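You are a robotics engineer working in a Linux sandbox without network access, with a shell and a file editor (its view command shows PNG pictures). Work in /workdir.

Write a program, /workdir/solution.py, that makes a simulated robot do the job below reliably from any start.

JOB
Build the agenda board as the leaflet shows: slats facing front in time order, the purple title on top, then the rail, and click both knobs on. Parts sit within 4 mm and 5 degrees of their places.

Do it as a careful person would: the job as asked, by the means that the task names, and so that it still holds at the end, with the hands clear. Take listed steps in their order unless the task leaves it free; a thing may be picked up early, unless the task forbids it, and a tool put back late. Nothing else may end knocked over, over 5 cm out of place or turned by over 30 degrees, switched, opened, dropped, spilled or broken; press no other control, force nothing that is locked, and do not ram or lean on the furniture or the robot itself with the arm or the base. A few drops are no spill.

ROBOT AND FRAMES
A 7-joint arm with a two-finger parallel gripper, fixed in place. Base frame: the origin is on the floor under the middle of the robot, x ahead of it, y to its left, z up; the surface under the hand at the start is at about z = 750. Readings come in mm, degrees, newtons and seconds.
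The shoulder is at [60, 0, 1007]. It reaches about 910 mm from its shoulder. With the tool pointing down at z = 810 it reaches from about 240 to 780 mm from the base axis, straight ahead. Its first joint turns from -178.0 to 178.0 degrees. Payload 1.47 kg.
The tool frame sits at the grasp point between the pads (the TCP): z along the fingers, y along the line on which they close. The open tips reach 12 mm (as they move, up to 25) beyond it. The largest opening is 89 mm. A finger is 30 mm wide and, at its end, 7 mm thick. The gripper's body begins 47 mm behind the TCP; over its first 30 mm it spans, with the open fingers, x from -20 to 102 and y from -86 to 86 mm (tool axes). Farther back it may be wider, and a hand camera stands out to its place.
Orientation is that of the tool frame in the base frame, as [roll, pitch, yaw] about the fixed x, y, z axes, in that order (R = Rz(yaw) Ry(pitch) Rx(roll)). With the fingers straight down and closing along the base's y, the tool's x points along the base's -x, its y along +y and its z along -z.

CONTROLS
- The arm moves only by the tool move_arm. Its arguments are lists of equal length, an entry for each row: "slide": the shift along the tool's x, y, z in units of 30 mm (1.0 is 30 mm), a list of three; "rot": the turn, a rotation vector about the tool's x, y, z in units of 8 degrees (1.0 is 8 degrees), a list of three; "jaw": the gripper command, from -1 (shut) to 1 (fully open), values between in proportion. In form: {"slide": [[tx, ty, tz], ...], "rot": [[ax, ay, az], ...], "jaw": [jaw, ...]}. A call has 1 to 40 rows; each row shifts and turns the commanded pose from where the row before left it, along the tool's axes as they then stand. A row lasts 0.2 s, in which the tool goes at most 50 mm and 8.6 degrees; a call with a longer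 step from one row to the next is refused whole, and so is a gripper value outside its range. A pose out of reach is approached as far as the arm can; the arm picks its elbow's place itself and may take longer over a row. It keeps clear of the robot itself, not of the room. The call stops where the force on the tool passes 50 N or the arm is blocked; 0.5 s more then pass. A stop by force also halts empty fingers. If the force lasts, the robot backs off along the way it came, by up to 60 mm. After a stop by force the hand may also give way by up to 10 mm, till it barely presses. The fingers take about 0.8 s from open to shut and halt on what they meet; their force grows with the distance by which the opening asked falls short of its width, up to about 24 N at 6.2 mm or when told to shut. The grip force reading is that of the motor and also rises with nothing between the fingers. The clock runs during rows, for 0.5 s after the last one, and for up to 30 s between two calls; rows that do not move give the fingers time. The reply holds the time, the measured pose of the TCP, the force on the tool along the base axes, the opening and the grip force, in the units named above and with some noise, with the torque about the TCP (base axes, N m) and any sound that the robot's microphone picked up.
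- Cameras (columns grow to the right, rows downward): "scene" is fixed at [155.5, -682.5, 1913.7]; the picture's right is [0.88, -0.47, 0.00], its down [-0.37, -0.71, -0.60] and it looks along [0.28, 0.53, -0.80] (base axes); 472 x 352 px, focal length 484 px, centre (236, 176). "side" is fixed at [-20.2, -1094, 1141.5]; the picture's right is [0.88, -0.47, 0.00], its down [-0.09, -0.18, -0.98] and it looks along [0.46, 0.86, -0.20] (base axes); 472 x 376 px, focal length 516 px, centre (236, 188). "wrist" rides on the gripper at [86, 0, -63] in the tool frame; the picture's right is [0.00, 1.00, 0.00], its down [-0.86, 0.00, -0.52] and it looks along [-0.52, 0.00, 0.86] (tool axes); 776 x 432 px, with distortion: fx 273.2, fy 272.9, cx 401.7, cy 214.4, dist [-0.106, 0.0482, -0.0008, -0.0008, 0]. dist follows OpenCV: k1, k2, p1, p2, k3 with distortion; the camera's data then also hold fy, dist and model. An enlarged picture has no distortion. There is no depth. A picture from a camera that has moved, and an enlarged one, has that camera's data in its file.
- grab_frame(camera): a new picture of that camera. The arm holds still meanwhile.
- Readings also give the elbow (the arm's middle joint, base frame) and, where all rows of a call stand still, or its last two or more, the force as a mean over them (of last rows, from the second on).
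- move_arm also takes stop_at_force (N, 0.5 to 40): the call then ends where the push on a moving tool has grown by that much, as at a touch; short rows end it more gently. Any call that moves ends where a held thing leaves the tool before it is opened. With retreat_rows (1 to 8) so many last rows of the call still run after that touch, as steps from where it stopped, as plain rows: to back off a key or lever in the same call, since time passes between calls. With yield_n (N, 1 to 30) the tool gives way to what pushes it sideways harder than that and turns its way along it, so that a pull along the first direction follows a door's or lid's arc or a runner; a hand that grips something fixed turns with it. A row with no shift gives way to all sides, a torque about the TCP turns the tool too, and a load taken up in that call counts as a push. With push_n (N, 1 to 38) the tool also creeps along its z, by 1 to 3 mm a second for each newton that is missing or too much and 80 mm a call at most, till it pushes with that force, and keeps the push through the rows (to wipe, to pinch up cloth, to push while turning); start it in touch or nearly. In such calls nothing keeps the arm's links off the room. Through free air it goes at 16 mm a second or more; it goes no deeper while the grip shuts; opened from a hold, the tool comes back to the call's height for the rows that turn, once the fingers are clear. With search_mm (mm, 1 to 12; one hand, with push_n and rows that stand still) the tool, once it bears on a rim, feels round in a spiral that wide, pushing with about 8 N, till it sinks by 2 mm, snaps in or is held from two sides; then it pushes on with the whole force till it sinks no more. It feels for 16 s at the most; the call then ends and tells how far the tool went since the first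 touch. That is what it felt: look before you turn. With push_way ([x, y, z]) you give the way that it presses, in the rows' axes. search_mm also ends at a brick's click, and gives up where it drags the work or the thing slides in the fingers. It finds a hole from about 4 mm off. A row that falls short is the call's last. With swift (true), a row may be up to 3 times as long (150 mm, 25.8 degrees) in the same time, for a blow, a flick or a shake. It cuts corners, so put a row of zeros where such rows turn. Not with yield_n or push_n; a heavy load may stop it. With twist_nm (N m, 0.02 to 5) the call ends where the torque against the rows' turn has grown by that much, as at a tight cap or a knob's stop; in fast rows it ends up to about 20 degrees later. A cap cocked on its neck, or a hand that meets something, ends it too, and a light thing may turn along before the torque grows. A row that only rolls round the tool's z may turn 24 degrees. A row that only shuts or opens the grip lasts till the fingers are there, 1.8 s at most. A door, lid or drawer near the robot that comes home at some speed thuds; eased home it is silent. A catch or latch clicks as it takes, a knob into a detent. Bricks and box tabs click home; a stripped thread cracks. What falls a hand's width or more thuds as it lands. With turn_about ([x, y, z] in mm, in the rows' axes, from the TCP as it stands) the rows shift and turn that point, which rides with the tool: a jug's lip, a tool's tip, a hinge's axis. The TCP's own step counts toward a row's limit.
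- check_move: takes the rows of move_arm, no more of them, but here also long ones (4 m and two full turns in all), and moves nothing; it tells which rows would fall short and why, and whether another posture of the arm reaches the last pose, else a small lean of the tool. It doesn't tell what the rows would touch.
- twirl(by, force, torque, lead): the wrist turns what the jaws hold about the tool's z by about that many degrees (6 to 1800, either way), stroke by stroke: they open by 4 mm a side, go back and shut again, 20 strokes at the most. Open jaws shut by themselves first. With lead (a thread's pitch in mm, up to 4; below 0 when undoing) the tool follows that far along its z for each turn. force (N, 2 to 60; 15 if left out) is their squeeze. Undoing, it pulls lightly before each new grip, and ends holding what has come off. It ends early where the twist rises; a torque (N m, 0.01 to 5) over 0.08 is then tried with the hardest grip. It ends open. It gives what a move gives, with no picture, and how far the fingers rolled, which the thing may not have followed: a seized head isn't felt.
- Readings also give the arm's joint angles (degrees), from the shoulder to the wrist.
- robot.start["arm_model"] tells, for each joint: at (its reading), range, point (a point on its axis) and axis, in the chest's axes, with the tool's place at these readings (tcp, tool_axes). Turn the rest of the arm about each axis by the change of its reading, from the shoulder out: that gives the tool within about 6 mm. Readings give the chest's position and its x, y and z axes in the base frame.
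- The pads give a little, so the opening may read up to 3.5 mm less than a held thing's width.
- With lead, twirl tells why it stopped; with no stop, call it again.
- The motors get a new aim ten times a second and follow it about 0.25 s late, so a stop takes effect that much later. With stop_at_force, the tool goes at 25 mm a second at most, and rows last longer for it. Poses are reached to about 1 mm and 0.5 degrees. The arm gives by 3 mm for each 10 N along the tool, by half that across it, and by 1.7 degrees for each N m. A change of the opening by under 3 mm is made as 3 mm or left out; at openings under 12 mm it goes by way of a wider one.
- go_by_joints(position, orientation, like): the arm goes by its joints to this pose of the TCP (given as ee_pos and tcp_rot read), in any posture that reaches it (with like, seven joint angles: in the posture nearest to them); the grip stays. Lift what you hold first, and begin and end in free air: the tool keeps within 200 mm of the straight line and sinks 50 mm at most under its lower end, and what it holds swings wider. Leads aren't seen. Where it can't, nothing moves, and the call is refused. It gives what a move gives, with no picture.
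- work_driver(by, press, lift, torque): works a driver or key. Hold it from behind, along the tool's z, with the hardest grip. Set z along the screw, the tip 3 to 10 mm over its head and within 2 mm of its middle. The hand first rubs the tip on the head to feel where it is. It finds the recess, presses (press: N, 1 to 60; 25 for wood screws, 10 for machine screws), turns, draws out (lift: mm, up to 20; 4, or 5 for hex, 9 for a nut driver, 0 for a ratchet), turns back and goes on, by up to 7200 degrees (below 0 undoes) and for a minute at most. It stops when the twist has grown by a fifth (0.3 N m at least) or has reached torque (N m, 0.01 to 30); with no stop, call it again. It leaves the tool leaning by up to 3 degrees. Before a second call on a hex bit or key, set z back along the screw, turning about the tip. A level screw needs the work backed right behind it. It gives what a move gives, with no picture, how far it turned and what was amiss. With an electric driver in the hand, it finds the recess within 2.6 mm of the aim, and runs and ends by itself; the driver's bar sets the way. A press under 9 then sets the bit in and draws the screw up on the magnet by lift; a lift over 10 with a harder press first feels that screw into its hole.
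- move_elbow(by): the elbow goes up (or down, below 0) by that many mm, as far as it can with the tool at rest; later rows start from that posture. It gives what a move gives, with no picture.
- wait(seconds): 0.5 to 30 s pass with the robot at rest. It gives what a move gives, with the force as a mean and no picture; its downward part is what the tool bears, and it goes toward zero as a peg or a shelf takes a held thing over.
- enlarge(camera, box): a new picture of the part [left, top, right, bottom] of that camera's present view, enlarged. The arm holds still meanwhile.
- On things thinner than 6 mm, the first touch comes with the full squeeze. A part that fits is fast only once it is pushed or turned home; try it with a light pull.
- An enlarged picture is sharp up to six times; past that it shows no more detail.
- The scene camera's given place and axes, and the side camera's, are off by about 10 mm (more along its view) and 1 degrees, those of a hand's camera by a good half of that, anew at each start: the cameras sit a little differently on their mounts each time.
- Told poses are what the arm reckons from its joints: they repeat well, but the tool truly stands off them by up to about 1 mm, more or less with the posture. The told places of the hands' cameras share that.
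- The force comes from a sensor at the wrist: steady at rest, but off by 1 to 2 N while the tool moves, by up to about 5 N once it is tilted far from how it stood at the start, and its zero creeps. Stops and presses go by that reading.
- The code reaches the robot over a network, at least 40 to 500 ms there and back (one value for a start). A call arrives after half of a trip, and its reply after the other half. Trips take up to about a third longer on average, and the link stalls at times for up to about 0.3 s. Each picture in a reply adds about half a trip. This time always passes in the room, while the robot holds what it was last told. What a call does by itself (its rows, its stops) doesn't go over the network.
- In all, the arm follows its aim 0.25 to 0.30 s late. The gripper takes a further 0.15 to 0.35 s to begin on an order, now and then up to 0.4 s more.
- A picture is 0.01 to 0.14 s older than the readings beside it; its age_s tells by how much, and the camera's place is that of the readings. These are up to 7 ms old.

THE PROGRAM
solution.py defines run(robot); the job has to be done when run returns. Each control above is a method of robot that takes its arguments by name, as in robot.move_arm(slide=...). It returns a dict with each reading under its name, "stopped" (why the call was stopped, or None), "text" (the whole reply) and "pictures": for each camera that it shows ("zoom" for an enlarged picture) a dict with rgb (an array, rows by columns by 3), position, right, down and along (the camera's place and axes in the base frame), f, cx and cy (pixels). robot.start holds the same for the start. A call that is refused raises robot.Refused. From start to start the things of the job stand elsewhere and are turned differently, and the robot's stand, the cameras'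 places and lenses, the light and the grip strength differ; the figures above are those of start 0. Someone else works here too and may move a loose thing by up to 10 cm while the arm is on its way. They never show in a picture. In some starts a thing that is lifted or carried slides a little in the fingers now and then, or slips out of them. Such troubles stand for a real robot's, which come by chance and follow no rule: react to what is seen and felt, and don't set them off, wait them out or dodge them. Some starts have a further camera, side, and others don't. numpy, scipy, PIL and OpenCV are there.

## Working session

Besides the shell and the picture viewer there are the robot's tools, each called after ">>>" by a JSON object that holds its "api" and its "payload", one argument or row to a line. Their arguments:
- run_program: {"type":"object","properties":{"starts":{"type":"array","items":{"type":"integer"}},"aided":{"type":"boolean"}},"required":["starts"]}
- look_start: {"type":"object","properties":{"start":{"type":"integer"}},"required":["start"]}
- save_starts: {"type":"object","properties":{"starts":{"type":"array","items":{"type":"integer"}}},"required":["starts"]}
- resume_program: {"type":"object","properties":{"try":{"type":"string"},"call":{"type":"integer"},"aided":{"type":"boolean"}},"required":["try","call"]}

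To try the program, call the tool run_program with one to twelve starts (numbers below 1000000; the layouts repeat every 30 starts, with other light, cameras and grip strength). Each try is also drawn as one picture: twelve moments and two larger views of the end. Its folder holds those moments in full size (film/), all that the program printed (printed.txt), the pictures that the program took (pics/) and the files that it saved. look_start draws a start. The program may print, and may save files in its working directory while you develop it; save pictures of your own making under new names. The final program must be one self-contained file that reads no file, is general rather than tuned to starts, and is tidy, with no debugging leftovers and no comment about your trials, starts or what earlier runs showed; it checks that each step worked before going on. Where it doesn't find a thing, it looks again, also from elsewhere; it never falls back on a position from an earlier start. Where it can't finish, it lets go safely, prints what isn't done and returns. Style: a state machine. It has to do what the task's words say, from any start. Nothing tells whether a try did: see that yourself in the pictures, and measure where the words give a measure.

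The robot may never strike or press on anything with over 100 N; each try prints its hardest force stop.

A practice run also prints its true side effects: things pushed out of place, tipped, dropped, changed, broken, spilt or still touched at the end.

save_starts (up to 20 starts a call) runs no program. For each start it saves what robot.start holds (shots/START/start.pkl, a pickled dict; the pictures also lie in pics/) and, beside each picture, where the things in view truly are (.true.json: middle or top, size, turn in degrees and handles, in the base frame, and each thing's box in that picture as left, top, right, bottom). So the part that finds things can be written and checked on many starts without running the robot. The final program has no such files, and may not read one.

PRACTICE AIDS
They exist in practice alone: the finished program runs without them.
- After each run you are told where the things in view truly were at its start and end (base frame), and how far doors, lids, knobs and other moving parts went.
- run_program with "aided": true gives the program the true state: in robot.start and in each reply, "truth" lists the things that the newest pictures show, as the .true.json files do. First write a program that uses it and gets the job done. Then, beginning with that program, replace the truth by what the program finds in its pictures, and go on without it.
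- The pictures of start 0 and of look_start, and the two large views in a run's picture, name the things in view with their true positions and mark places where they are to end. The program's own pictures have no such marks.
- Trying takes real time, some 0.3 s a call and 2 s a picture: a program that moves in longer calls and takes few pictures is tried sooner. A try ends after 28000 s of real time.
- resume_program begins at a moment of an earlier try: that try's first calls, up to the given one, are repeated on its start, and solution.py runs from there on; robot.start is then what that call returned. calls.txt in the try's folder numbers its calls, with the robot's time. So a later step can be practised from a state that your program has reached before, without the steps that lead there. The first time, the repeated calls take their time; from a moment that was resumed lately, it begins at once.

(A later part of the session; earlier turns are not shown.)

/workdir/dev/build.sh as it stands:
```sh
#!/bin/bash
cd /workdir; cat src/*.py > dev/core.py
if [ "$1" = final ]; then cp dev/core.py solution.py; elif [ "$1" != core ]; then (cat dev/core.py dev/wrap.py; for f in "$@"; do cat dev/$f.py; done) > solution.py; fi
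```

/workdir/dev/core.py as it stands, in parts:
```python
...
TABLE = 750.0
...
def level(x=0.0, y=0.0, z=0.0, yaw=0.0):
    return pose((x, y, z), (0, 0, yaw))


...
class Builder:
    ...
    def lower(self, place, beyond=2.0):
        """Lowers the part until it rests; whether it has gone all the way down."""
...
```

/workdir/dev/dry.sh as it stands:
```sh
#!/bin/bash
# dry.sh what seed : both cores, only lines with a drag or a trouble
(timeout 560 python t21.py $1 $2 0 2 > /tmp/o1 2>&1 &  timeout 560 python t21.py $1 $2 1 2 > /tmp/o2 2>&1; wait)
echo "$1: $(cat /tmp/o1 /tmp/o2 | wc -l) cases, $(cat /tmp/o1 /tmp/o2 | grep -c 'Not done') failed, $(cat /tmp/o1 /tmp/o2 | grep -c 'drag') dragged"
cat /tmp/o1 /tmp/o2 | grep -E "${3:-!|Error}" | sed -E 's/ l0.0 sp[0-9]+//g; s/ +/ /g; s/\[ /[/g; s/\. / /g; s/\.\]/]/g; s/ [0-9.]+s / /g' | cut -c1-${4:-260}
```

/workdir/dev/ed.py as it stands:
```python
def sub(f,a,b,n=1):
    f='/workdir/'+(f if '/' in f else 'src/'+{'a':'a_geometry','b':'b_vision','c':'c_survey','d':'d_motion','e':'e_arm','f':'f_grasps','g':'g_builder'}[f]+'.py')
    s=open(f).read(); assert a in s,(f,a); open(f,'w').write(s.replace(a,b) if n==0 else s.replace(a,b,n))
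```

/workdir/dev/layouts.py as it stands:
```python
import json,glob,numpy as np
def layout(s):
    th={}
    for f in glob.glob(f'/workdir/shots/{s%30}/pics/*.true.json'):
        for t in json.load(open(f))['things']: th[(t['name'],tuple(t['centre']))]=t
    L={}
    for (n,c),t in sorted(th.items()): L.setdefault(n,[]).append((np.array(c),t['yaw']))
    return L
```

```bash
cd /workdir/dev; python3 sm.py 046_start146 | cut -c1-330; grep -n -E 'thud|stopped in|^!!|DROPPED|spot wood' ../runs/046_start146/log.txt | cut -c1-200 | sed -n 1,60p
```

```text
 surv stud find L009=0.75@773,-249,750 t0 pick gaug OUTCOME ok DROPPED 1
 surv find L101=0.91@581,-105,761 t82 pick gaug set_ gaug find L169=0.91@499,-38,747 t0 pick gaug OUTCOME ok DROPPED 2
 surv find L386=0.82@499,-138,761 t82 pick gaug set_ gaug find L439=0.85@456,-30,761 t82 pick gaug set_ gaug
 find L535=0.87@539,-37,746 t0 pick gaug OUTCOME ok DROPPED 3
 surv find L689=0.88@392,-58,761 t82 pick gaug set_ gaug find L772=0.91@380,239,751 t0 pick gaug OUTCOME ok DROPPED 4
 surv find L859=1.00@662,351,756 t0 pick !the hand did not get to the knob!
 find L1009=0.91@533,207,749 t0 pick !the hand did not get to the knob!
 find L1101=0.91@533,207,749 t0 pick !the hand did not get to the knob!
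 find L1193=0.91@533,207,749 t0 pick gaug OUTCOME ok DROPPED 5
 surv find L1413=0.89@738,-350,775 t145 pick gaug set_ gaug !the knob can't be set down there! gaug set_ gaug !the knob can't be set down there! set_ gaug !the knob can't be set down there! gaug set_ gaug !the knob can't be set down there! gaug set_ gaug !the knob can't be set down there! set_ gaug !the knob can't be set down th
34:  spot wood (631,-161,63) (647,-120,73) (449,347,94) (588,-178,177) (624,-206,104) 0.9s
73:   #31 75.3 move3  [489.5, -63.7, 956.6] [-180.0, -24.6, -33.3] F[-0.1, 0.0, -0.2] w36.1 j[-17, -20, 11, 146, -14, 32, 39] e[15, 24, 1300] thud 
76:DROPPED 1 knob [486.34 -60.86 923.02] r[  0.07   5.43 -33.41]
91:  spot wood (633,-162,63) (461,350,94) (475,273,94) (598,-190,31) (652,-123,52) 1.5s
282:   #65 194.9 move11 5 [492.4, -54.8, 782.6] [-179.8, -47.0, 59.6] F[-1.5, -0.6, 0.8] w24.4 j[20, 26, -48, 135, 83, 66, -149] e[223, 19, 1255]  stopped in row 11: the force on the tool changed by a
407:   #84 248.4 move3  [479.8, -156.9, 997.4] [-180.0, -49.2, -39.0] F[0.4, 0.4, -0.5] w36.7 j[-40, -28, 16, 155, -55, 6, 69] e[-1, 70, 1290] thud 
410:DROPPED 2 knob [ 491.96 -165.9   970.43] r[ -0.01 -29.04 -39.06]
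430:  spot wood (469,355,104) (487,274,94) (633,-162,63) (443,397,94) (405,362,21) 1.7s
648:   #118 349.4 move11 5 [460.5, -40.2, 778.8] [-179.9, -5.0, -60.2] F[-0.8, 0.3, 1.1] w24.9 j[-3, 7, -2, 146, -9, 25, 64] e[149, -6, 1291]  stopped in row 11: the force on the tool changed by as mu
775:   #138 409.6 move11 5 [541.2, -56.5, 779.2] [-180.0, -56.9, 90.1] F[-1.0, -0.4, 0.2] w24.9 j[-25, 40, -3, 103, 51, 79, -148] e[268, -99, 1196]  stopped in row 11: the force on the tool changed by
902:DROPPED 3 knob [512.26  22.04 845.1 ] r[ 0.1  18.96 52.22]
916:  spot wood (631,-161,63) (647,-120,73) (451,344,104) (618,-204,94) (474,381,94) 0.4s
1111:   #192 558.1 move11 5 [367.4, 246.4, 779.0] [179.5, -46.8, -29.7] F[0.5, 0.2, 0.3] w24.9 j[16, 20, 44, 142, -78, 62, 152] e[178, 71, 1271]  stopped in row 11: the force on the tool changed by as
1234:   #210 606.2 move3  [657.0, 168.3, 932.7] [179.8, -9.7, -12.4] F[-0.1, -0.4, -0.1] w37.2 j[41, 27, -30, 92, 10, 55, 23] e[208, 96, 1246] thud 
1237:DROPPED 4 knob [651.02 170.08 901.79] r[ -0.16  10.37 -12.5 ]
1254:  spot wood (633,-162,63) (459,349,104) (472,276,94) (455,395,94) (611,-202,94) 0.4s
1428:   #236 691.7 move10 4 [532.3, 203.5, 786.0] [-179.9, -9.9, 90.0] F[-0.1, -0.5, -0.2] w42.0 j[41, 24, -21, 120, 30, 37, -92] e[196, 94, 1254]  stopped in row 10: the force on the tool changed by 
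1429:!! TROUBLE PICK the hand did not get to the knob
1544:   #250 727.7 move10 4 [533.2, 207.1, 805.9] [180.0, -10.0, -104.9] F[0.5, 0.1, 0.1] w42.0 j[15, 26, 12, 110, -16, 53, 142] e[226, 56, 1247]  stopped in row 6: the force on the tool changed by as
1545:!! TROUBLE PICK the hand did not get to the knob
1658:   #263 766.1 move10 4 [531.0, 203.6, 805.4] [-180.0, -10.1, 30.0] F[-0.2, -0.4, 0.2] w41.7 j[2, 18, 20, 128, -11, 25, 1] e[197, 24, 1270]  stopped in row 6: the force on the tool changed by as m
1659:!! TROUBLE PICK the hand did not get to the knob
1783:   #281 817.3 move3  [561.7, -255.8, 912.3] [-179.9, -31.2, -49.6] F[0.6, -0.4, -0.5] w36.7 j[-35, 8, 8, 127, -40, 20, 58] e[140, -46, 1290] thud 
1786:DROPPED 5 knob [ 568.61 -263.41  885.03] r[  0.04 -21.24 -49.62]
1806:  spot wood (469,358,104) (487,271,94) (433,385,115) (632,-158,63) (447,246,10) 1.5s
2003:   #316 925.3 move11 5 [525.9, -71.6, 809.3] [-179.9, 33.0, 150.1] F[0.0, -0.4, 0.0] w24.4 j[-22, 10, 9, 140, -97, 11, -69] e[158, -30, 1287]  stopped in row 6: the force on the tool changed by a
2004:   #317 926.5 move8 9 [525.7, -71.7, 809.2] [179.7, 33.2, 149.9] F[-1.0, -0.2, 1.1] w24.4 j[-22, 10, 9, 140, -99, 10, -68] e[158, -30, 1287]  stopped in row 3: the force on the tool changed by as
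2005:!! TROUBLE SET_DOWN the knob can't be set down there
2018:   #323 932.1 move11 5 [526.5, -72.5, 809.3] [179.8, 33.1, 149.8] F[-0.1, -0.4, 0.4] w24.4 j[-21, 10, 8, 139, -98, 10, -68] e[158, -30, 1286]  stopped in row 6: the force on the tool changed by a
2019:   #324 933.2 move8 9 [526.2, -72.5, 809.3] [179.8, 33.0, 149.8] F[-0.9, 0.1, 1.3] w24.4 j[-21, 10, 8, 139, -98, 10, -68] e[158, -30, 1286]  stopped in row 3: the force on the tool changed by as 
2020:!! TROUBLE SET_DOWN the knob can't be set down there
2030:   #329 938.6 move11 5 [527.0, -72.4, 809.4] [179.8, 33.1, 149.4] F[-0.7, -0.1, 1.0] w24.4 j[-20, 10, 7, 139, -97, 10, -68] e[159, -29, 1286]  stopped in row 6: the force on the tool changed by a
2031:   #330 939.7 move8 9 [526.7, -72.2, 809.3] [179.8, 33.0, 149.4] F[-1.0, -0.2, 1.3] w24.4 j[-20, 10, 7, 139, -97, 10, -68] e[159, -29, 1286]  stopped in row 3: the force on the tool changed by as
2032:!! TROUBLE SET_DOWN the knob can't be set down there
2045:   #336 945.2 move11 5 [527.8, -72.4, 809.8] [179.8, 33.1, 149.4] F[-0.5, 0.0, 0.7] w24.4 j[-20, 10, 7, 139, -97, 10, -69] e[159, -29, 1286]  stopped in row 6: the force on the tool changed by as
2046:   #337 946.4 move8 9 [527.7, -72.3, 809.7] [179.8, 33.0, 149.4] F[-0.3, -0.1, 0.7] w24.4 j[-20, 10, 7, 139, -97, 10, -69] e[159, -29, 1286]  stopped in row 3: the force on the tool changed by as
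2047:!! TROUBLE SET_DOWN the knob can't be set down there
2060:   #343 952.0 move11 5 [528.0, -73.5, 809.5] [179.8, 33.1, 149.3] F[-0.1, -0.2, 0.3] w24.4 j[-19, 10, 6, 139, -97, 10, -68] e[159, -29, 1286]  stopped in row 6: the force on the tool changed by a
2061:   #344 953.2 move8 9 [527.5, -73.3, 809.4] [179.7, 33.2, 149.2] F[-0.4, 0.0, 0.9] w24.4 j[-19, 10, 6, 139, -98, 10, -68] e[159, -28, 1286]  stopped in row 3: the force on the tool changed by as 
2062:!! TROUBLE SET_DOWN the knob can't be set down there
2072:   #349 958.6 move11 5 [527.5, -73.0, 809.5] [179.7, 33.3, 149.2] F[-0.6, -0.2, 0.9] w24.4 j[-18, 10, 6, 139, -98, 10, -67] e[159, -28, 1286]  stopped in row 6: the force on the tool changed by a
2073:   #350 959.8 move8 9 [527.5, -73.0, 809.5] [179.7, 33.3, 149.2] F[-0.2, -0.2, 0.3] w24.4 j[-18, 10, 6, 139, -98, 10, -68] e[159, -28, 1286]  stopped in row 3: the force on the tool changed by as
2074:!! TROUBLE SET_DOWN the knob can't be set down there
2087:   #356 965.4 move11 5 [528.4, -73.3, 809.3] [179.7, 33.3, 149.2] F[-0.3, -0.1, 0.6] w24.4 j[-18, 10, 5, 139, -98, 10, -68] e[160, -28, 1286]  stopped in row 6: the force on the tool changed by a
2088:   #357 966.5 move8 9 [528.3, -73.4, 809.2] [179.5, 33.4, 149.1] F[-0.5, -0.2, 0.8] w24.4 j[-18, 10, 5, 139, -99, 10, -67] e[160, -28, 1286]  stopped in row 3: the force on the tool changed by as
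2089:!! TROUBLE SET_DOWN the knob can't be set down there
2102:   #363 972.5 move11 5 [528.1, -73.6, 809.4] [179.9, 33.4, 148.9] F[-0.6, -0.2, 0.8] w24.4 j[-17, 10, 5, 139, -97, 11, -68] e[160, -27, 1286]  stopped in row 6: the force on the tool changed by a
2103:   #364 973.6 move8 9 [528.0, -73.5, 809.3] [179.6, 33.5, 148.8] F[-0.4, -0.3, 0.7] w24.4 j[-17, 10, 4, 139, -98, 10, -67] e[160, -27, 1286]  stopped in row 3: the force on the tool changed by as
2104:!! TROUBLE SET_DOWN the knob can't be set down there
2114:   #369 980.8 move11 5 [527.5, -73.2, 809.3] [179.6, 33.5, 148.8] F[-0.6, -0.3, 0.1] w24.1 j[-17, 10, 4, 139, -98, 10, -66] e[160, -26, 1286]  stopped in row 6: the force on the tool changed by a
2115:   #370 981.9 move8 9 [527.4, -73.2, 809.2] [179.4, 33.7, 148.8] F[-0.4, -0.2, 0.6] w24.1 j[-17, 10, 4, 139, -100, 10, -65] e[160, -27, 1286]  stopped in row 3: the force on the tool changed by a
2116:!! TROUBLE SET_DOWN the knob can't be set down there
2129:   #376 987.9 move11 5 [527.5, -72.3, 809.2] [179.9, 33.2, 149.1] F[-0.4, -0.3, 0.5] w24.1 j[-16, 10, 4, 139, -97, 10, -68] e[159, -26, 1286]  stopped in row 6: the force on the tool changed by a
2130:   #377 989.0 move8 9 [527.3, -72.2, 809.2] [179.7, 33.3, 149.1] F[-0.3, -0.4, 0.4] w24.1 j[-16, 10, 4, 139, -98, 10, -67] e[160, -26, 1286]  stopped in row 3: the force on the tool changed by as
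2131:!! TROUBLE SET_DOWN the knob can't be set down there
2144:   #383 994.8 move11 5 [526.7, -72.7, 809.4] [179.7, 33.4, 148.5] F[-0.3, -0.3, 0.7] w24.1 j[-16, 10, 3, 139, -97, 10, -67] e[159, -25, 1286]  stopped in row 6: the force on the tool changed by a
2145:   #384 995.9 move8 9 [526.5, -72.7, 809.3] [179.5, 33.5, 148.4] F[-0.4, -0.4, 0.7] w24.1 j[-16, 10, 3, 139, -98, 10, -66] e[159, -25, 1286]  stopped in row 3: the force on the tool changed by as
2146:!! TROUBLE SET_DOWN the knob can't be set down there
2156:   #389 1001.2 move11 5 [527.8, -72.7, 809.2] [179.4, 33.5, 148.3] F[0.1, -0.4, 0.2] w24.1 j[-16, 10, 3, 139, -98, 10, -66] e[160, -25, 1286]  stopped in row 6: the force on the tool changed by a
2157:   #390 1002.3 move8 9 [527.3, -72.6, 809.1] [179.4, 33.5, 148.3] F[-0.6, -0.1, 1.2] w24.1 j[-15, 10, 3, 139, -98, 10, -66] e[160, -25, 1286]  stopped in row 3: the force on the tool changed by a
```

View /workdir/runs/046_start146/film.png

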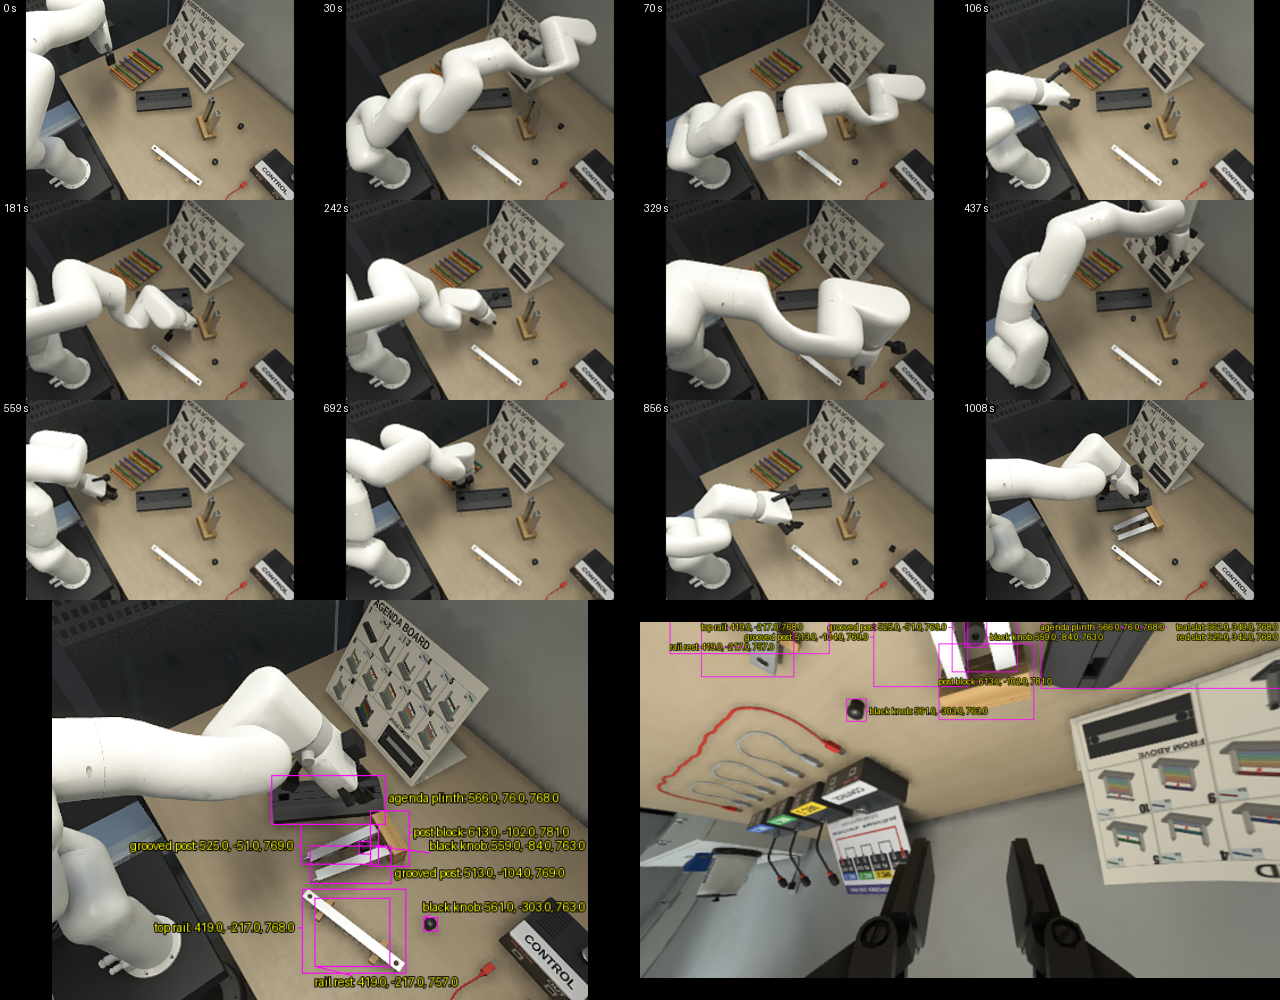

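```bash
cd /workdir/dev; cat > e_tmp.py <<'EOF'
from ed import sub
sub('g', '''        grounds = np.array([level(x, y, TABLE, yaw) for x in range(380, 621, 40)
                            for y in range(-360, 361, 40) for yaw in range(0, 360, 30)])
''', '''        spots = [spot for spot in itertools.product(range(380, 621, 40), range(-360, 361, 40))
                 if all(norm(failure[:2, 3] - spot) > 60 for failure in self.failures)]
        grounds = np.array([level(*spot, TABLE, yaw) for spot in spots for yaw in range(0, 360, 30)])
''')
sub('g', '''        if not self.lower(place, beyond=8):
            raise''', '''        if not self.lower(place, beyond=8):
            self.failures.append(place)
            raise''')
EOF
python3 e_tmp.py; rm e_tmp.py; ./build.sh core; (timeout 500 python3 t11.py 0 8 2>&1 | tail -8 | cut -c1-200); ./dry.sh knob 1 | cut -c1-200 | head -5
```

```text
0 2s eye[ 119. -170.  385.] f-0.28 green(t20 o8 l-8 sp72) orange(t25 o18 l8 sp46) 
8 8s eye[ 119. -170.  385.] f-0.28 teal*(t30 o0 l0 sp51) @[ 540. -360.  750.]z1 0.5s yellow*(t20 o8 l0 sp80) red*(t20 o8 l0 sp53) 
knob: 30 cases, 0 failed, 1 dragged
```

```bash
cd /workdir; dev/build.sh final; rm -rf tmp/src_047; cp -r src tmp/src_047; python3 -m pyflakes solution.py 2>&1 | head; awk 'length>110' solution.py | wc -l; grep -n -i -E 'open\(|pickle|imwrite|truth|start [0-9]|trial|debug|TODO' solution.py; wc -l solution.py; md5sum solution.py
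```

```text
python3.13: No module named pyflakes
0
449:        def misses(trial):
454:                in zip(sights, relatives(trial), found)])
484:    trials = np.tile(np.eye(4), (len(changes), 1, 1))
485:    trials[:, :3, :3] = Rotation.from_rotvec(changes[:, 3:], degrees=True).as_matrix()
486:    trials[:, :3, 3] = changes[:, :3]
487:    scores = sum(sight.scores(inv(sight.picture.camera) @ pivot @ trials @ lever, step,
545:    values = least_squares(lambda trial: np.r_[corners(relatives(trial)) - seen, trial / sigma],
2190 solution.py
3706c5af3f66ceddf01e5f4b612fe597  solution.py
```

>>> {"api": "run_program", "payload": {
  "starts": [193,194,195,196,197,198,199,200,201,202,203,204]
}}

```text
start 193: the program ran to its end; ended at 573 s after 324 calls; force stops 0; side effects: none; picture: runs/047_start193/film.png
truly, at the start (base frame, mm): agenda plinth middle [634.0, 167.0, 768.0], turned -39.0 degrees; grooved post middle [649.0, -26.0, 864.0], turned -107.0 degrees; grooved post middle [631.0, -83.0, 864.0], turned 73.0 degrees; blue slat middle [546.0, 420.0, 768.0], turned -87.0 degrees; teal slat middle [648.0, 425.0, 768.0], turned -87.0 degrees; green slat middle [478.0, 417.0, 768.0], turned -87.0 degrees; yellow slat middle [580.0, 422.0, 768.0], turned -87.0 degrees; orange slat middle [444.0, 415.0, 768.0], turned -87.0 degrees; red slat middle [614.0, 423.0, 768.0], turned -87.0 degrees; purple slat middle [512.0, 418.0, 768.0], turned -87.0 degrees; top rail middle [460.0, -145.0, 768.0], turned -107.0 degrees; black knob middle [611.0, -197.0, 763.0], turned -71.0 degrees; black knob middle [715.0, -262.0, 763.0], turned 156.0 degrees
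truly, at the end (base frame, mm): agenda plinth middle [634.0, 167.0, 768.0], turned -39.0 degrees; grooved post middle [717.0, 101.0, 866.0], turned 141.0 degrees; grooved post middle [551.0, 233.0, 866.0], turned -39.0 degrees; blue slat middle [634.0, 168.0, 798.0], turned -39.0 degrees; teal slat middle [635.0, 167.0, 822.0], turned -39.0 degrees; green slat middle [635.0, 167.0, 846.0], turned -39.0 degrees; yellow slat middle [635.0, 167.0, 870.0], turned -39.0 degrees; orange slat middle [635.0, 167.0, 894.0], turned -39.0 degrees; red slat middle [634.0, 167.0, 918.0], turned -39.0 degrees; purple slat middle [634.0, 167.0, 942.0], turned -39.0 degrees; top rail middle [635.0, 168.0, 959.0], turned -39.0 degrees; black knob middle [720.0, 99.0, 976.0], turned -95.0 degrees; black knob middle [548.0, 236.0, 976.0], turned 132.0 degrees; post block middle [640.0, -55.0, 768.0], turned -107.0 degrees; slat rack middle [546.0, 420.0, 757.0], turned -88.0 degrees; rail rest middle [460.0, -145.0, 757.0], turned -107.0 degrees
The agenda board is built.

start 194: the program ran to its end; ended at 581 s after 340 calls; force stops 0; side effects: none; picture: runs/047_start194/film.png
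truly, at the start (base frame, mm): agenda plinth middle [507.0, 232.0, 768.0], turned 61.0 degrees; grooved post middle [720.0, 11.0, 864.0], turned -84.0 degrees; grooved post middle [726.0, -49.0, 864.0], turned 96.0 degrees; blue slat middle [492.0, 528.0, 768.0], turned -88.0 degrees; teal slat middle [594.0, 532.0, 768.0], turned -88.0 degrees; green slat middle [424.0, 525.0, 768.0], turned -88.0 degrees; yellow slat middle [526.0, 529.0, 768.0], turned -88.0 degrees; orange slat middle [390.0, 523.0, 768.0], turned -88.0 degrees; red slat middle [560.0, 531.0, 768.0], turned -88.0 degrees; purple slat middle [458.0, 526.0, 768.0], turned -88.0 degrees; top rail middle [559.0, -107.0, 768.0], turned -93.0 degrees; black knob middle [695.0, -120.0, 763.0], turned -66.0 degrees; black knob middle [691.0, -213.0, 763.0], turned 100.0 degrees; rail rest middle [559.0, -107.0, 757.0], turned -93.0 degrees; post block middle [723.0, -19.0, 768.0], turned -84.0 degrees
truly, at the end (base frame, mm): agenda plinth middle [507.0, 232.0, 768.0], turned 61.0 degrees; grooved post middle [456.0, 139.0, 866.0], turned 61.0 degrees; grooved post middle [558.0, 325.0, 866.0], turned -119.0 degrees; blue slat middle [507.0, 233.0, 798.0], turned 61.0 degrees; teal slat middle [507.0, 233.0, 822.0], turned 61.0 degrees; green slat middle [507.0, 232.0, 846.0], turned 61.0 degrees; yellow slat middle [508.0, 233.0, 870.0], turned 61.0 degrees; orange slat middle [507.0, 233.0, 894.0], turned 61.0 degrees; red slat middle [507.0, 232.0, 918.0], turned 61.0 degrees; purple slat middle [507.0, 233.0, 942.0], turned 61.0 degrees; top rail middle [507.0, 232.0, 959.0], turned 61.0 degrees; black knob middle [454.0, 136.0, 976.0], turned -51.0 degrees; black knob middle [560.0, 329.0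, 976.0], turned -139.0 degrees; rail rest middle [559.0, -107.0, 757.0], turned -93.0 degrees; post block middle [723.0, -19.0, 768.0], turned -84.0 degrees
The agenda board is built.

start 195: the program ran to its end; ended at 579 s after 316 calls; force stops 0; side effects: none; picture: runs/047_start195/film.png
truly, at the start (base frame, mm): agenda plinth middle [475.0, 38.0, 768.0], turned -175.0 degrees; grooved post middle [683.0, -101.0, 864.0], turned -104.0 degrees; grooved post middle [668.0, -159.0, 864.0], turned 76.0 degrees; blue slat middle [644.0, 282.0, 768.0], turned -97.0 degrees; teal slat middle [745.0, 270.0, 768.0], turned -97.0 degrees; green slat middle [576.0, 289.0, 768.0], turned -97.0 degrees; yellow slat middle [678.0, 278.0, 768.0], turned -97.0 degrees; orange slat middle [543.0, 293.0, 768.0], turned -97.0 degrees; red slat middle [711.0, 274.0, 768.0], turned -97.0 degrees; purple slat middle [610.0, 286.0, 768.0], turned -97.0 degrees; top rail middle [527.0, -316.0, 768.0], turned -102.0 degrees; black knob middle [740.0, -289.0, 763.0], turned 72.0 degrees; black knob middle [624.0, -251.0, 763.0], turned 102.0 degrees; slat rack middle [644.0, 282.0, 757.0], turned -97.0 degrees
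truly, at the end (base frame, mm): agenda plinth middle [475.0, 38.0, 768.0], turned -175.0 degrees; grooved post middle [581.0, 48.0, 866.0], turned -175.0 degrees; grooved post middle [369.0, 29.0, 866.0], turned 5.0 degrees; blue slat middle [475.0, 38.0, 798.0], turned -175.0 degrees; teal slat middle [476.0, 38.0, 822.0], turned -175.0 degrees; green slat middle [475.0, 38.0, 846.0], turned -175.0 degrees; yellow slat middle [476.0, 38.0, 870.0], turned -175.0 degrees; orange slat middle [476.0, 38.0, 894.0], turned -175.0 degrees; red slat middle [476.0, 38.0, 918.0], turned -175.0 degrees; purple slat middle [476.0, 39.0, 942.0], turned -175.0 degrees; top rail middle [474.0, 38.0, 959.0], turned 5.0 degrees; black knob middle [366.0, 28.0, 976.0], turned 107.0 degrees; black knob middle [585.0, 48.0, 976.0], turned 137.0 degrees
The agenda board is built.

start 196: the program ran to its end; ended at 592 s after 370 calls; force stops 0; side effects: none; picture: runs/047_start196/film.png
truly, at the start (base frame, mm): agenda plinth middle [481.0, -1.0, 768.0], turned 4.0 degrees; grooved post middle [709.0, -272.0, 864.0], turned -129.0 degrees; grooved post middle [671.0, -319.0, 864.0], turned 51.0 degrees; blue slat middle [608.0, 244.0, 768.0], turned -103.0 degrees; teal slat middle [707.0, 220.0, 768.0], turned -103.0 degrees; green slat middle [542.0, 259.0, 768.0], turned -103.0 degrees; yellow slat middle [641.0, 236.0, 768.0], turned -103.0 degrees; orange slat middle [508.0, 267.0, 768.0], turned -103.0 degrees; red slat middle [674.0, 228.0, 768.0], turned -103.0 degrees; purple slat middle [575.0, 251.0, 768.0], turned -103.0 degrees; top rail middle [407.0, -289.0, 768.0], turned -119.0 degrees; black knob middle [657.0, -425.0, 763.0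], turned -45.0 degrees; black knob middle [557.0, -431.0, 763.0], turned 103.0 degrees; slat rack middle [608.0, 244.0, 757.0], turned -103.0 degrees; rail rest middle [407.0, -289.0, 757.0], turned -119.0 degrees
truly, at the end (base frame, mm): agenda plinth middle [481.0, -1.0, 768.0], turned 4.0 degrees; grooved post middle [586.0, 7.0, 866.0], turned -176.0 degrees; grooved post middle [375.0, -8.0, 866.0], turned 4.0 degrees; blue slat middle [480.0, -1.0, 798.0], turned 4.0 degrees; teal slat middle [481.0, 0.0, 822.0], turned 4.0 degrees; green slat middle [481.0, 0.0, 846.0], turned 4.0 degrees; yellow slat middle [481.0, -1.0, 870.0], turned 4.0 degrees; orange slat middle [481.0, 0.0, 894.0], turned 4.0 degrees; red slat middle [481.0, -1.0, 918.0], turned 4.0 degrees; purple slat middle [481.0, -1.0, 942.0], turned 4.0 degrees; top rail middle [480.0, 0.0, 959.0], turned 5.0 degrees; black knob middle [591.0, 7.0, 976.0], turned -7.0 degrees; black knob middle [371.0, -9.0, 976.0], turned 154.0 degrees; rail rest middle [407.0, -289.0, 757.0], turned -119.0 degrees
The agenda board is built.

start 197: the program ran to its end; ended at 934 s after 439 calls; force stops 0; side effects: none; picture: runs/047_start197/film.png
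truly, at the start (base frame, mm): agenda plinth middle [503.0, 157.0, 768.0], turned -172.0 degrees; grooved post middle [613.0, -106.0, 864.0], turned -91.0 degrees; grooved post middle [612.0, -166.0, 864.0], turned 89.0 degrees; blue slat middle [600.0, 416.0, 768.0], turned -55.0 degrees; teal slat middle [684.0, 475.0, 768.0], turned -55.0 degrees; green slat middle [544.0, 377.0, 768.0], turned -55.0 degrees; yellow slat middle [628.0, 436.0, 768.0], turned -55.0 degrees; orange slat middle [516.0, 358.0, 768.0], turned -55.0 degrees; red slat middle [656.0, 455.0, 768.0], turned -55.0 degrees; purple slat middle [572.0, 397.0, 768.0], turned -55.0 degrees; top rail middle [518.0, -88.0, 768.0], turned -81.0 degrees; black knob middle [677.0, -75.0, 763.0], turned 79.0 degrees; black knob middle [684.0, -227.0, 763.0], turned 26.0 degrees; rail rest middle [518.0, -88.0, 757.0], turned -81.0 degrees; post block middle [612.0, -136.0, 768.0], turned -91.0 degrees
truly, at the end (base frame, mm): agenda plinth middle [503.0, 157.0, 768.0], turned -172.0 degrees; grooved post middle [398.0, 142.0, 866.0], turned 8.0 degrees; grooved post middle [608.0, 172.0, 866.0], turned -172.0 degrees; blue slat middle [503.0, 158.0, 798.0], turned -172.0 degrees; teal slat middle [503.0, 157.0, 822.0], turned -172.0 degrees; green slat middle [504.0, 158.0, 846.0], turned -172.0 degrees; yellow slat middle [503.0, 157.0, 870.0], turned -172.0 degrees; orange slat middle [503.0, 158.0, 894.0], turned -172.0 degrees; red slat middle [504.0, 157.0, 918.0], turned -172.0 degrees; purple slat middle [504.0, 157.0, 942.0], turned -172.0 degrees; top rail middle [502.0, 157.0, 959.0], turned 8.0 degrees; black knob middle [612.0, 173.0, 976.0], turned 57.0 degrees; black knob middle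 [394.0, 142.0, 976.0], turned 49.0 degrees
GAUGE: the red slipped out
The agenda board is built.

start 198: the program ran to its end; ended at 740 s after 432 calls; force stops 0; side effects: none; picture: runs/047_start198/film.png
truly, at the start (base frame, mm): agenda plinth middle [616.0, 261.0, 768.0], turned -12.0 degrees; grooved post middle [749.0, 10.0, 864.0], turned -85.0 degrees; grooved post middle [755.0, -50.0, 864.0], turned 95.0 degrees; blue slat middle [500.0, 484.0, 768.0], turned -84.0 degrees; teal slat middle [601.0, 494.0, 768.0], turned -84.0 degrees; green slat middle [432.0, 478.0, 768.0], turned -84.0 degrees; yellow slat middle [533.0, 488.0, 768.0], turned -84.0 degrees; orange slat middle [398.0, 474.0, 768.0], turned -84.0 degrees; red slat middle [567.0, 491.0, 768.0], turned -84.0 degrees; purple slat middle [466.0, 481.0, 768.0], turned -84.0 degrees; top rail middle [483.0, -17.0, 768.0], turned -74.0 degrees; black knob middle [580.0, -8.0, 763.0], turned 122.0 degrees; black knob middle [543.0, -195.0, 763.0], turned 124.0 degrees
truly, at the end (base frame, mm): agenda plinth middle [616.0, 261.0, 768.0], turned -12.0 degrees; grooved post middle [512.0, 282.0, 866.0], turned -12.0 degrees; grooved post middle [720.0, 239.0, 866.0], turned 168.0 degrees; blue slat middle [615.0, 261.0, 798.0], turned -12.0 degrees; teal slat middle [616.0, 261.0, 822.0], turned -12.0 degrees; green slat middle [617.0, 261.0, 846.0], turned -12.0 degrees; yellow slat middle [616.0, 261.0, 870.0], turned -12.0 degrees; orange slat middle [616.0, 261.0, 894.0], turned -12.0 degrees; red slat middle [616.0, 260.0, 918.0], turned -12.0 degrees; purple slat middle [617.0, 260.0, 942.0], turned -12.0 degrees; top rail middle [617.0, 261.0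, 959.0], turned 168.0 degrees; black knob middle [724.0, 238.0, 976.0], turned 124.0 degrees; black knob middle [508.0, 283.0, 976.0], turned 126.0 degrees; rail rest middle [483.0, -17.0, 757.0], turned -74.0 degrees; slat rack middle [500.0, 485.0, 757.0], turned -84.0 degrees; post block middle [752.0, -20.0, 768.0], turned -85.0 degrees
GAUGE: the rail doesn't show in the hand
PICK: the rail is no longer there
FIND: the rail was not found
INSERT: the rail was stopped above its place
GAUGE: the rail doesn't show in the hand
The agenda board is built.

start 199: the program ran to its end; ended at 741 s after 395 calls; force stops 0; side effects: none; picture: runs/047_start199/film.png
truly, at the start (base frame, mm): agenda plinth middle [545.0, 36.0, 768.0], turned -5.0 degrees; grooved post middle [739.0, -172.0, 864.0], turned -118.0 degrees; grooved post middle [710.0, -225.0, 864.0], turned 62.0 degrees; blue slat middle [549.0, 307.0, 768.0], turned -107.0 degrees; teal slat middle [646.0, 277.0, 768.0], turned -107.0 degrees; green slat middle [484.0, 327.0, 768.0], turned -107.0 degrees; yellow slat middle [581.0, 297.0, 768.0], turned -107.0 degrees; orange slat middle [451.0, 337.0, 768.0], turned -107.0 degrees; red slat middle [614.0, 287.0, 768.0], turned -107.0 degrees; purple slat middle [516.0, 317.0, 768.0], turned -107.0 degrees; top rail middle [514.0, -294.0, 768.0], turned -64.0 degrees; black knob middle [614.0, -249.0, 763.0], turned 21.0 degrees; black knob middle [780.0, -349.0, 763.0], turned 60.0 degrees; slat rack middle [549.0, 307.0, 757.0], turned -107.0 degrees
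truly, at the end (base frame, mm): agenda plinth middle [545.0, 36.0, 768.0], turned -5.0 degrees; grooved post middle [440.0, 46.0, 866.0], turned -5.0 degrees; grooved post middle [651.0, 26.0, 866.0], turned 175.0 degrees; blue slat middle [545.0, 36.0, 798.0], turned -5.0 degrees; teal slat middle [546.0, 36.0, 822.0], turned -5.0 degrees; green slat middle [546.0, 36.0, 846.0], turned -6.0 degrees; yellow slat middle [546.0, 36.0, 870.0], turned -5.0 degrees; orange slat middle [546.0, 36.0, 894.0], turned -5.0 degrees; red slat middle [546.0, 36.0, 918.0], turned -5.0 degrees; purple slat middle [546.0, 36.0, 942.0], turned -5.0 degrees; top rail middle [544.0, 36.0, 959.0], turned -6.0 degrees; black knob middle [436.0, 46.0, 976.0], turned 44.0 degrees; black knob middle [655.0, 25.0, 976.0], turned 78.0 degrees; rail rest middle [514.0, -294.0, 757.0], turned -64.0 degrees
CARRY: the arm was stopped on its way
The agenda board is built.

start 200: the program ran to its end; ended at 695 s after 375 calls; force stops 0; side effects: none; picture: runs/047_start200/film.png
truly, at the start (base frame, mm): agenda plinth middle [619.0, 56.0, 768.0], turned 1.0 degrees; grooved post middle [691.0, -66.0, 864.0], turned -87.0 degrees; grooved post middle [695.0, -126.0, 864.0], turned 93.0 degrees; blue slat middle [642.0, 276.0, 768.0], turned -109.0 degrees; teal slat middle [738.0, 242.0, 768.0], turned -109.0 degrees; green slat middle [578.0, 298.0, 768.0], turned -109.0 degrees; yellow slat middle [674.0, 264.0, 768.0], turned -109.0 degrees; orange slat middle [545.0, 309.0, 768.0], turned -109.0 degrees; red slat middle [706.0, 253.0, 768.0], turned -109.0 degrees; purple slat middle [610.0, 287.0, 768.0], turned -109.0 degrees; top rail middle [545.0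, -191.0, 768.0], turned -96.0 degrees; black knob middle [765.0, -96.0, 763.0], turned 53.0 degrees; black knob middle [732.0, -248.0, 763.0], turned 62.0 degrees; slat rack middle [642.0, 276.0, 757.0], turned -109.0 degrees
truly, at the end (base frame, mm): agenda plinth middle [619.0, 56.0, 768.0], turned 1.0 degrees; grooved post middle [512.0, 55.0, 866.0], turned 1.0 degrees; grooved post middle [725.0, 57.0, 866.0], turned -179.0 degrees; blue slat middle [618.0, 56.0, 798.0], turned 1.0 degrees; teal slat middle [620.0, 56.0, 822.0], turned 1.0 degrees; green slat middle [619.0, 56.0, 846.0], turned 1.0 degrees; yellow slat middle [620.0, 56.0, 870.0], turned 1.0 degrees; orange slat middle [619.0, 56.0, 894.0], turned 1.0 degrees; red slat middle [619.0, 56.0, 918.0], turned 1.0 degrees; purple slat middle [619.0, 56.0, 942.0], turned 1.0 degrees; top rail middle [618.0, 56.0, 959.0], turned 1.0 degrees; black knob middle [509.0, 55.0, 976.0], turned 54.0 degrees; black knob middle [729.0, 57.0, 976.0], turned 78.0 degrees; rail rest middle [545.0, -191.0, 757.0], turned -96.0 degrees; post block middle [693.0, -96.0, 768.0], turned -87.0 degrees
FIND: the knob was not found
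The agenda board is built.

start 201: the program ran to its end; ended at 526 s after 331 calls; force stops 0; side effects: none; picture: runs/047_start201/film.png
truly, at the start (base frame, mm): agenda plinth middle [677.0, 113.0, 768.0], turned 165.0 degrees; grooved post middle [709.0, -90.0, 864.0], turned -111.0 degrees; grooved post middle [688.0, -146.0, 864.0], turned 69.0 degrees; blue slat middle [589.0, 363.0, 768.0], turned -96.0 degrees; teal slat middle [690.0, 352.0, 768.0], turned -96.0 degrees; green slat middle [521.0, 371.0, 768.0], turned -96.0 degrees; yellow slat middle [623.0, 359.0, 768.0], turned -96.0 degrees; orange slat middle [488.0, 374.0, 768.0], turned -96.0 degrees; red slat middle [657.0, 356.0, 768.0], turned -96.0 degrees; purple slat middle [555.0, 367.0, 768.0], turned -96.0 degrees; top rail middle [533.0, -108.0, 768.0], turned -120.0 degrees; black knob middle [797.0, -216.0, 763.0], turned -35.0 degrees; black knob middle [724.0, -296.0, 763.0], turned 26.0 degrees; rail rest middle [533.0, -108.0, 757.0], turned -120.0 degrees
truly, at the end (base frame, mm): agenda plinth middle [677.0, 113.0, 768.0], turned 165.0 degrees; grooved post middle [780.0, 86.0, 866.0], turned 165.0 degrees; grooved post middle [575.0, 140.0, 866.0], turned -15.0 degrees; blue slat middle [677.0, 113.0, 798.0], turned 165.0 degrees; teal slat middle [677.0, 113.0, 822.0], turned 165.0 degrees; green slat middle [677.0, 113.0, 846.0], turned 165.0 degrees; yellow slat middle [678.0, 113.0, 870.0], turned 165.0 degrees; orange slat middle [678.0, 112.0, 894.0], turned 165.0 degrees; red slat middle [678.0, 113.0, 918.0], turned 165.0 degrees; purple slat middle [678.0, 112.0, 942.0], turned 165.0 degrees; top rail middle [677.0, 113.0, 959.0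], turned 165.0 degrees; black knob middle [571.0, 141.0, 976.0], turned -35.0 degrees; black knob middle [784.0, 85.0, 976.0], turned 56.0 degrees; slat rack middle [589.0, 363.0, 757.0], turned -96.0 degrees; rail rest middle [533.0, -108.0, 757.0], turned -120.0 degrees
FIND: the knob was not found
The agenda board is built.

start 202: the program ran to its end; ended at 533 s after 320 calls; force stops 0; side effects: none; picture: runs/047_start202/film.png
truly, at the start (base frame, mm): agenda plinth middle [519.0, 154.0, 768.0], turned -8.0 degrees; grooved post middle [730.0, -67.0, 864.0], turned -54.0 degrees; grooved post middle [765.0, -116.0, 864.0], turned 126.0 degrees; blue slat middle [509.0, 392.0, 768.0], turned -126.0 degrees; teal slat middle [592.0, 332.0, 768.0], turned -126.0 degrees; green slat middle [454.0, 432.0, 768.0], turned -126.0 degrees; yellow slat middle [537.0, 372.0, 768.0], turned -126.0 degrees; orange slat middle [426.0, 452.0, 768.0], turned -126.0 degrees; red slat middle [564.0, 352.0, 768.0], turned -126.0 degrees; purple slat middle [481.0, 412.0, 768.0], turned -126.0 degrees; top rail middle [557.0, -78.0, 768.0], turned -91.0 degrees; black knob middle [617.0, -205.0, 763.0], turned 88.0 degrees; black knob middle [662.0, -216.0, 763.0], turned -179.0 degrees; rail rest middle [557.0, -78.0, 757.0], turned -91.0 degrees
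truly, at the end (base frame, mm): agenda plinth middle [519.0, 154.0, 768.0], turned -8.0 degrees; grooved post middle [414.0, 169.0, 866.0], turned -8.0 degrees; grooved post middle [624.0, 139.0, 866.0], turned 172.0 degrees; blue slat middle [520.0, 154.0, 798.0], turned -8.0 degrees; teal slat middle [520.0, 154.0, 822.0], turned -8.0 degrees; green slat middle [520.0, 154.0, 846.0], turned -8.0 degrees; yellow slat middle [519.0, 154.0, 870.0], turned -8.0 degrees; orange slat middle [520.0, 154.0, 894.0], turned -8.0 degrees; red slat middle [520.0, 154.0, 918.0], turned -8.0 degrees; purple slat middle [520.0, 154.0, 942.0], turned -8.0 degrees; top rail middle [519.0, 154.0, 959.0], turned -8.0 degrees; black knob middle [628.0, 138.0, 976.0], turned 94.0 degrees; black knob middle [410.0, 170.0, 976.0], turned -172.0 degrees; rail rest middle [557.0, -78.0, 757.0], turned -91.0 degrees; slat rack middle [511.0, 390.0, 757.0], turned -126.0 degrees
The agenda board is built.

start 203: the program ran to its end; ended at 692 s after 411 calls; force stops 0; side effects: none; picture: runs/047_start203/film.png
truly, at the start (base frame, mm): agenda plinth middle [545.0, 135.0, 768.0], turned 147.0 degrees; grooved post middle [653.0, -46.0, 864.0], turned -121.0 degrees; grooved post middle [622.0, -98.0, 864.0], turned 59.0 degrees; blue slat middle [521.0, 437.0, 768.0], turned -93.0 degrees; teal slat middle [623.0, 432.0, 768.0], turned -93.0 degrees; green slat middle [454.0, 441.0, 768.0], turned -93.0 degrees; yellow slat middle [555.0, 436.0, 768.0], turned -93.0 degrees; orange slat middle [420.0, 442.0, 768.0], turned -93.0 degrees; red slat middle [589.0, 434.0, 768.0], turned -93.0 degrees; purple slat middle [488.0, 439.0, 768.0], turned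 -93.0 degrees; top rail middle [510.0, -189.0, 768.0], turned -84.0 degrees; black knob middle [621.0, -215.0, 763.0], turned 104.0 degrees; black knob middle [580.0, -266.0, 763.0], turned 171.0 degrees
truly, at the end (base frame, mm): agenda plinth middle [545.0, 135.0, 768.0], turned 147.0 degrees; grooved post middle [634.0, 77.0, 866.0], turned 147.0 degrees; grooved post middle [456.0, 193.0, 866.0], turned -33.0 degrees; blue slat middle [546.0, 135.0, 798.0], turned 147.0 degrees; teal slat middle [545.0, 135.0, 822.0], turned 147.0 degrees; green slat middle [545.0, 135.0, 846.0], turned 147.0 degrees; yellow slat middle [546.0, 135.0, 870.0], turned 146.0 degrees; orange slat middle [546.0, 135.0, 894.0], turned 146.0 degrees; red slat middle [545.0, 135.0, 918.0], turned 146.0 degrees; purple slat middle [545.0, 135.0, 942.0], turned 146.0 degrees; top rail middle [545.0, 136.0, 959.0], turned -33.0 degrees; black knob middle [453.0, 196.0, 976.0], turned 85.0 degrees; black knob middle [637.0, 74.0, 976.0], turned 153.0 degrees; slat rack middle [521.0, 437.0, 757.0], turned -93.0 degrees
INSERT: the green stopped short of its place
INSERT: the green stopped short of its place
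INSERT: the green stopped short of its place
SET_DOWN: the green can't be set down there
INSERT: the green stopped short of its place
INSERT: the green stopped short of its place
SET_DOWN: the green was stopped above its place
The agenda board is built.

start 204: the program ran to its end; ended at 630 s after 334 calls; force stops 0; side effects: none; picture: runs/047_start204/film.png
truly, at the start (base frame, mm): agenda plinth middle [443.0, 36.0, 768.0], turned -108.0 degrees; grooved post middle [621.0, -41.0, 864.0], turned -61.0 degrees; grooved post middle [651.0, -94.0, 864.0], turned 119.0 degrees; blue slat middle [482.0, 328.0, 768.0], turned -94.0 degrees; teal slat middle [584.0, 321.0, 768.0], turned -94.0 degrees; green slat middle [414.0, 333.0, 768.0], turned -94.0 degrees; yellow slat middle [516.0, 326.0, 768.0], turned -94.0 degrees; orange slat middle [380.0, 336.0, 768.0], turned -94.0 degrees; red slat middle [550.0, 323.0, 768.0], turned -94.0 degrees; purple slat middle [448.0, 331.0, 768.0], turned -94.0 degrees; top rail middle [477.0, -298.0, 768.0], turned -77.0 degrees; black knob middle [610.0, -276.0, 763.0], turned 85.0 degrees; black knob middle [615.0, -326.0, 763.0], turned 119.0 degrees; slat rack middle [482.0, 328.0, 757.0], turned -94.0 degrees; post block middle [636.0, -68.0, 768.0], turned -61.0 degrees
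truly, at the end (base frame, mm): agenda plinth middle [443.0, 36.0, 768.0], turned -108.0 degrees; grooved post middle [410.0, -66.0, 866.0], turned 72.0 degrees; grooved post middle [474.0, 137.0, 866.0], turned -108.0 degrees; blue slat middle [442.0, 35.0, 798.0], turned -108.0 degrees; teal slat middle [443.0, 37.0, 822.0], turned -108.0 degrees; green slat middle [443.0, 37.0, 846.0], turned -108.0 degrees; yellow slat middle [443.0, 36.0, 870.0], turned -108.0 degrees; orange slat middle [443.0, 36.0, 894.0], turned -107.0 degrees; red slat middle [443.0, 36.0, 918.0], turned -107.0 degrees; purple slat middle [442.0, 36.0, 942.0], turned -107.0 degrees; top rail middle [443.0, 36.0, 959.0], turned 72.0 degrees; black knob middle [409.0, -70.0, 976.0], turned -172.0 degrees; black knob middle [476.0, 141.0, 976.0], turned 117.0 degrees; post block middle [636.0, -68.0, 768.0], turned -61.0 degrees; rail rest middle [477.0, -298.0, 757.0], turned -77.0 degrees
The agenda board is built.
```

```bash
cd /workdir/runs; ls 047_start203 | head; ls 047_start203/pics | wc -l; head -c 1500 047_start203/calls.txt; echo; grep -n -i -E 'stop|thud' 047_start203/calls.txt | cut -c1-170 | sed -n 1,40p
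```

```text
calls.txt
film
film.png
pics
printed.txt
solution.py
240
1 1.8 s move_arm
2 5.0 s go_by_joints
3 6.5 s go_by_joints
4 7.3 s move_arm
5 7.4 s grab_frame
6 11.4 s move_arm
7 11.5 s grab_frame
8 14.4 s move_arm
9 14.5 s enlarge
10 20.2 s move_arm
11 20.3 s enlarge
12 23.5 s move_arm
13 23.7 s enlarge
14 29.3 s move_arm
15 29.4 s enlarge
16 43.0 s move_arm
17 43.1 s enlarge
18 45.9 s move_arm
19 46.0 s enlarge
20 48.6 s move_arm
21 51.5 s move_arm
22 51.6 s enlarge
23 55.3 s move_arm
24 56.8 s move_arm
25 59.8 s move_arm
26 59.9 s enlarge
27 60.1 s enlarge
28 62.5 s move_arm
29 65.5 s move_arm
30 65.7 s enlarge
31 65.8 s enlarge
32 71.9 s move_arm
33 73.0 s move_arm
34 75.0 s move_arm
35 75.1 s enlarge
36 75.3 s enlarge
37 77.1 s move_arm
38 78.5 s move_arm
39 80.4 s move_arm
40 82.5 s move_arm
41 82.6 s enlarge
42 82.8 s enlarge
43 84.6 s move_arm
44 86.6 s move_arm
45 86.8 s enlarge
46 90.6 s move_arm
47 91.9 s move_arm
48 94.1 s move_arm
49 94.3 s enlarge
50 94.5 s enlarge
51 96.2 s move_arm
52 99.2 s move_arm
53 99.3 s enlarge
54 99.5 s enlarge
55 104.8 s move_arm
56 105.9 s move_arm
57 107.9 s move_arm
58 108.0 s enlarge
59 108.2 s enlarge
60 111.2 s move_arm
61 112.7 s move_arm
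62 114.3 s move_arm
63 116.8 s move_arm
64 116.9 s enlarge
65 117.1 s enlarge
66 118.8 s move_arm
67 118.9 s enlarge
68 119.1 s enlarge
69 121.8 s move_arm
70 121.9 s enlarge
71 122.1 s enlarge
72 125.7 s move_arm
73 125.8 s enlarge
74 128.2 s move_arm
75 129.4 s go_by_joints
76 132.2 s move_arm
77 132.4 s enlarge
78 134.8 s move_arm
79 136.2 s move_arm
80
```

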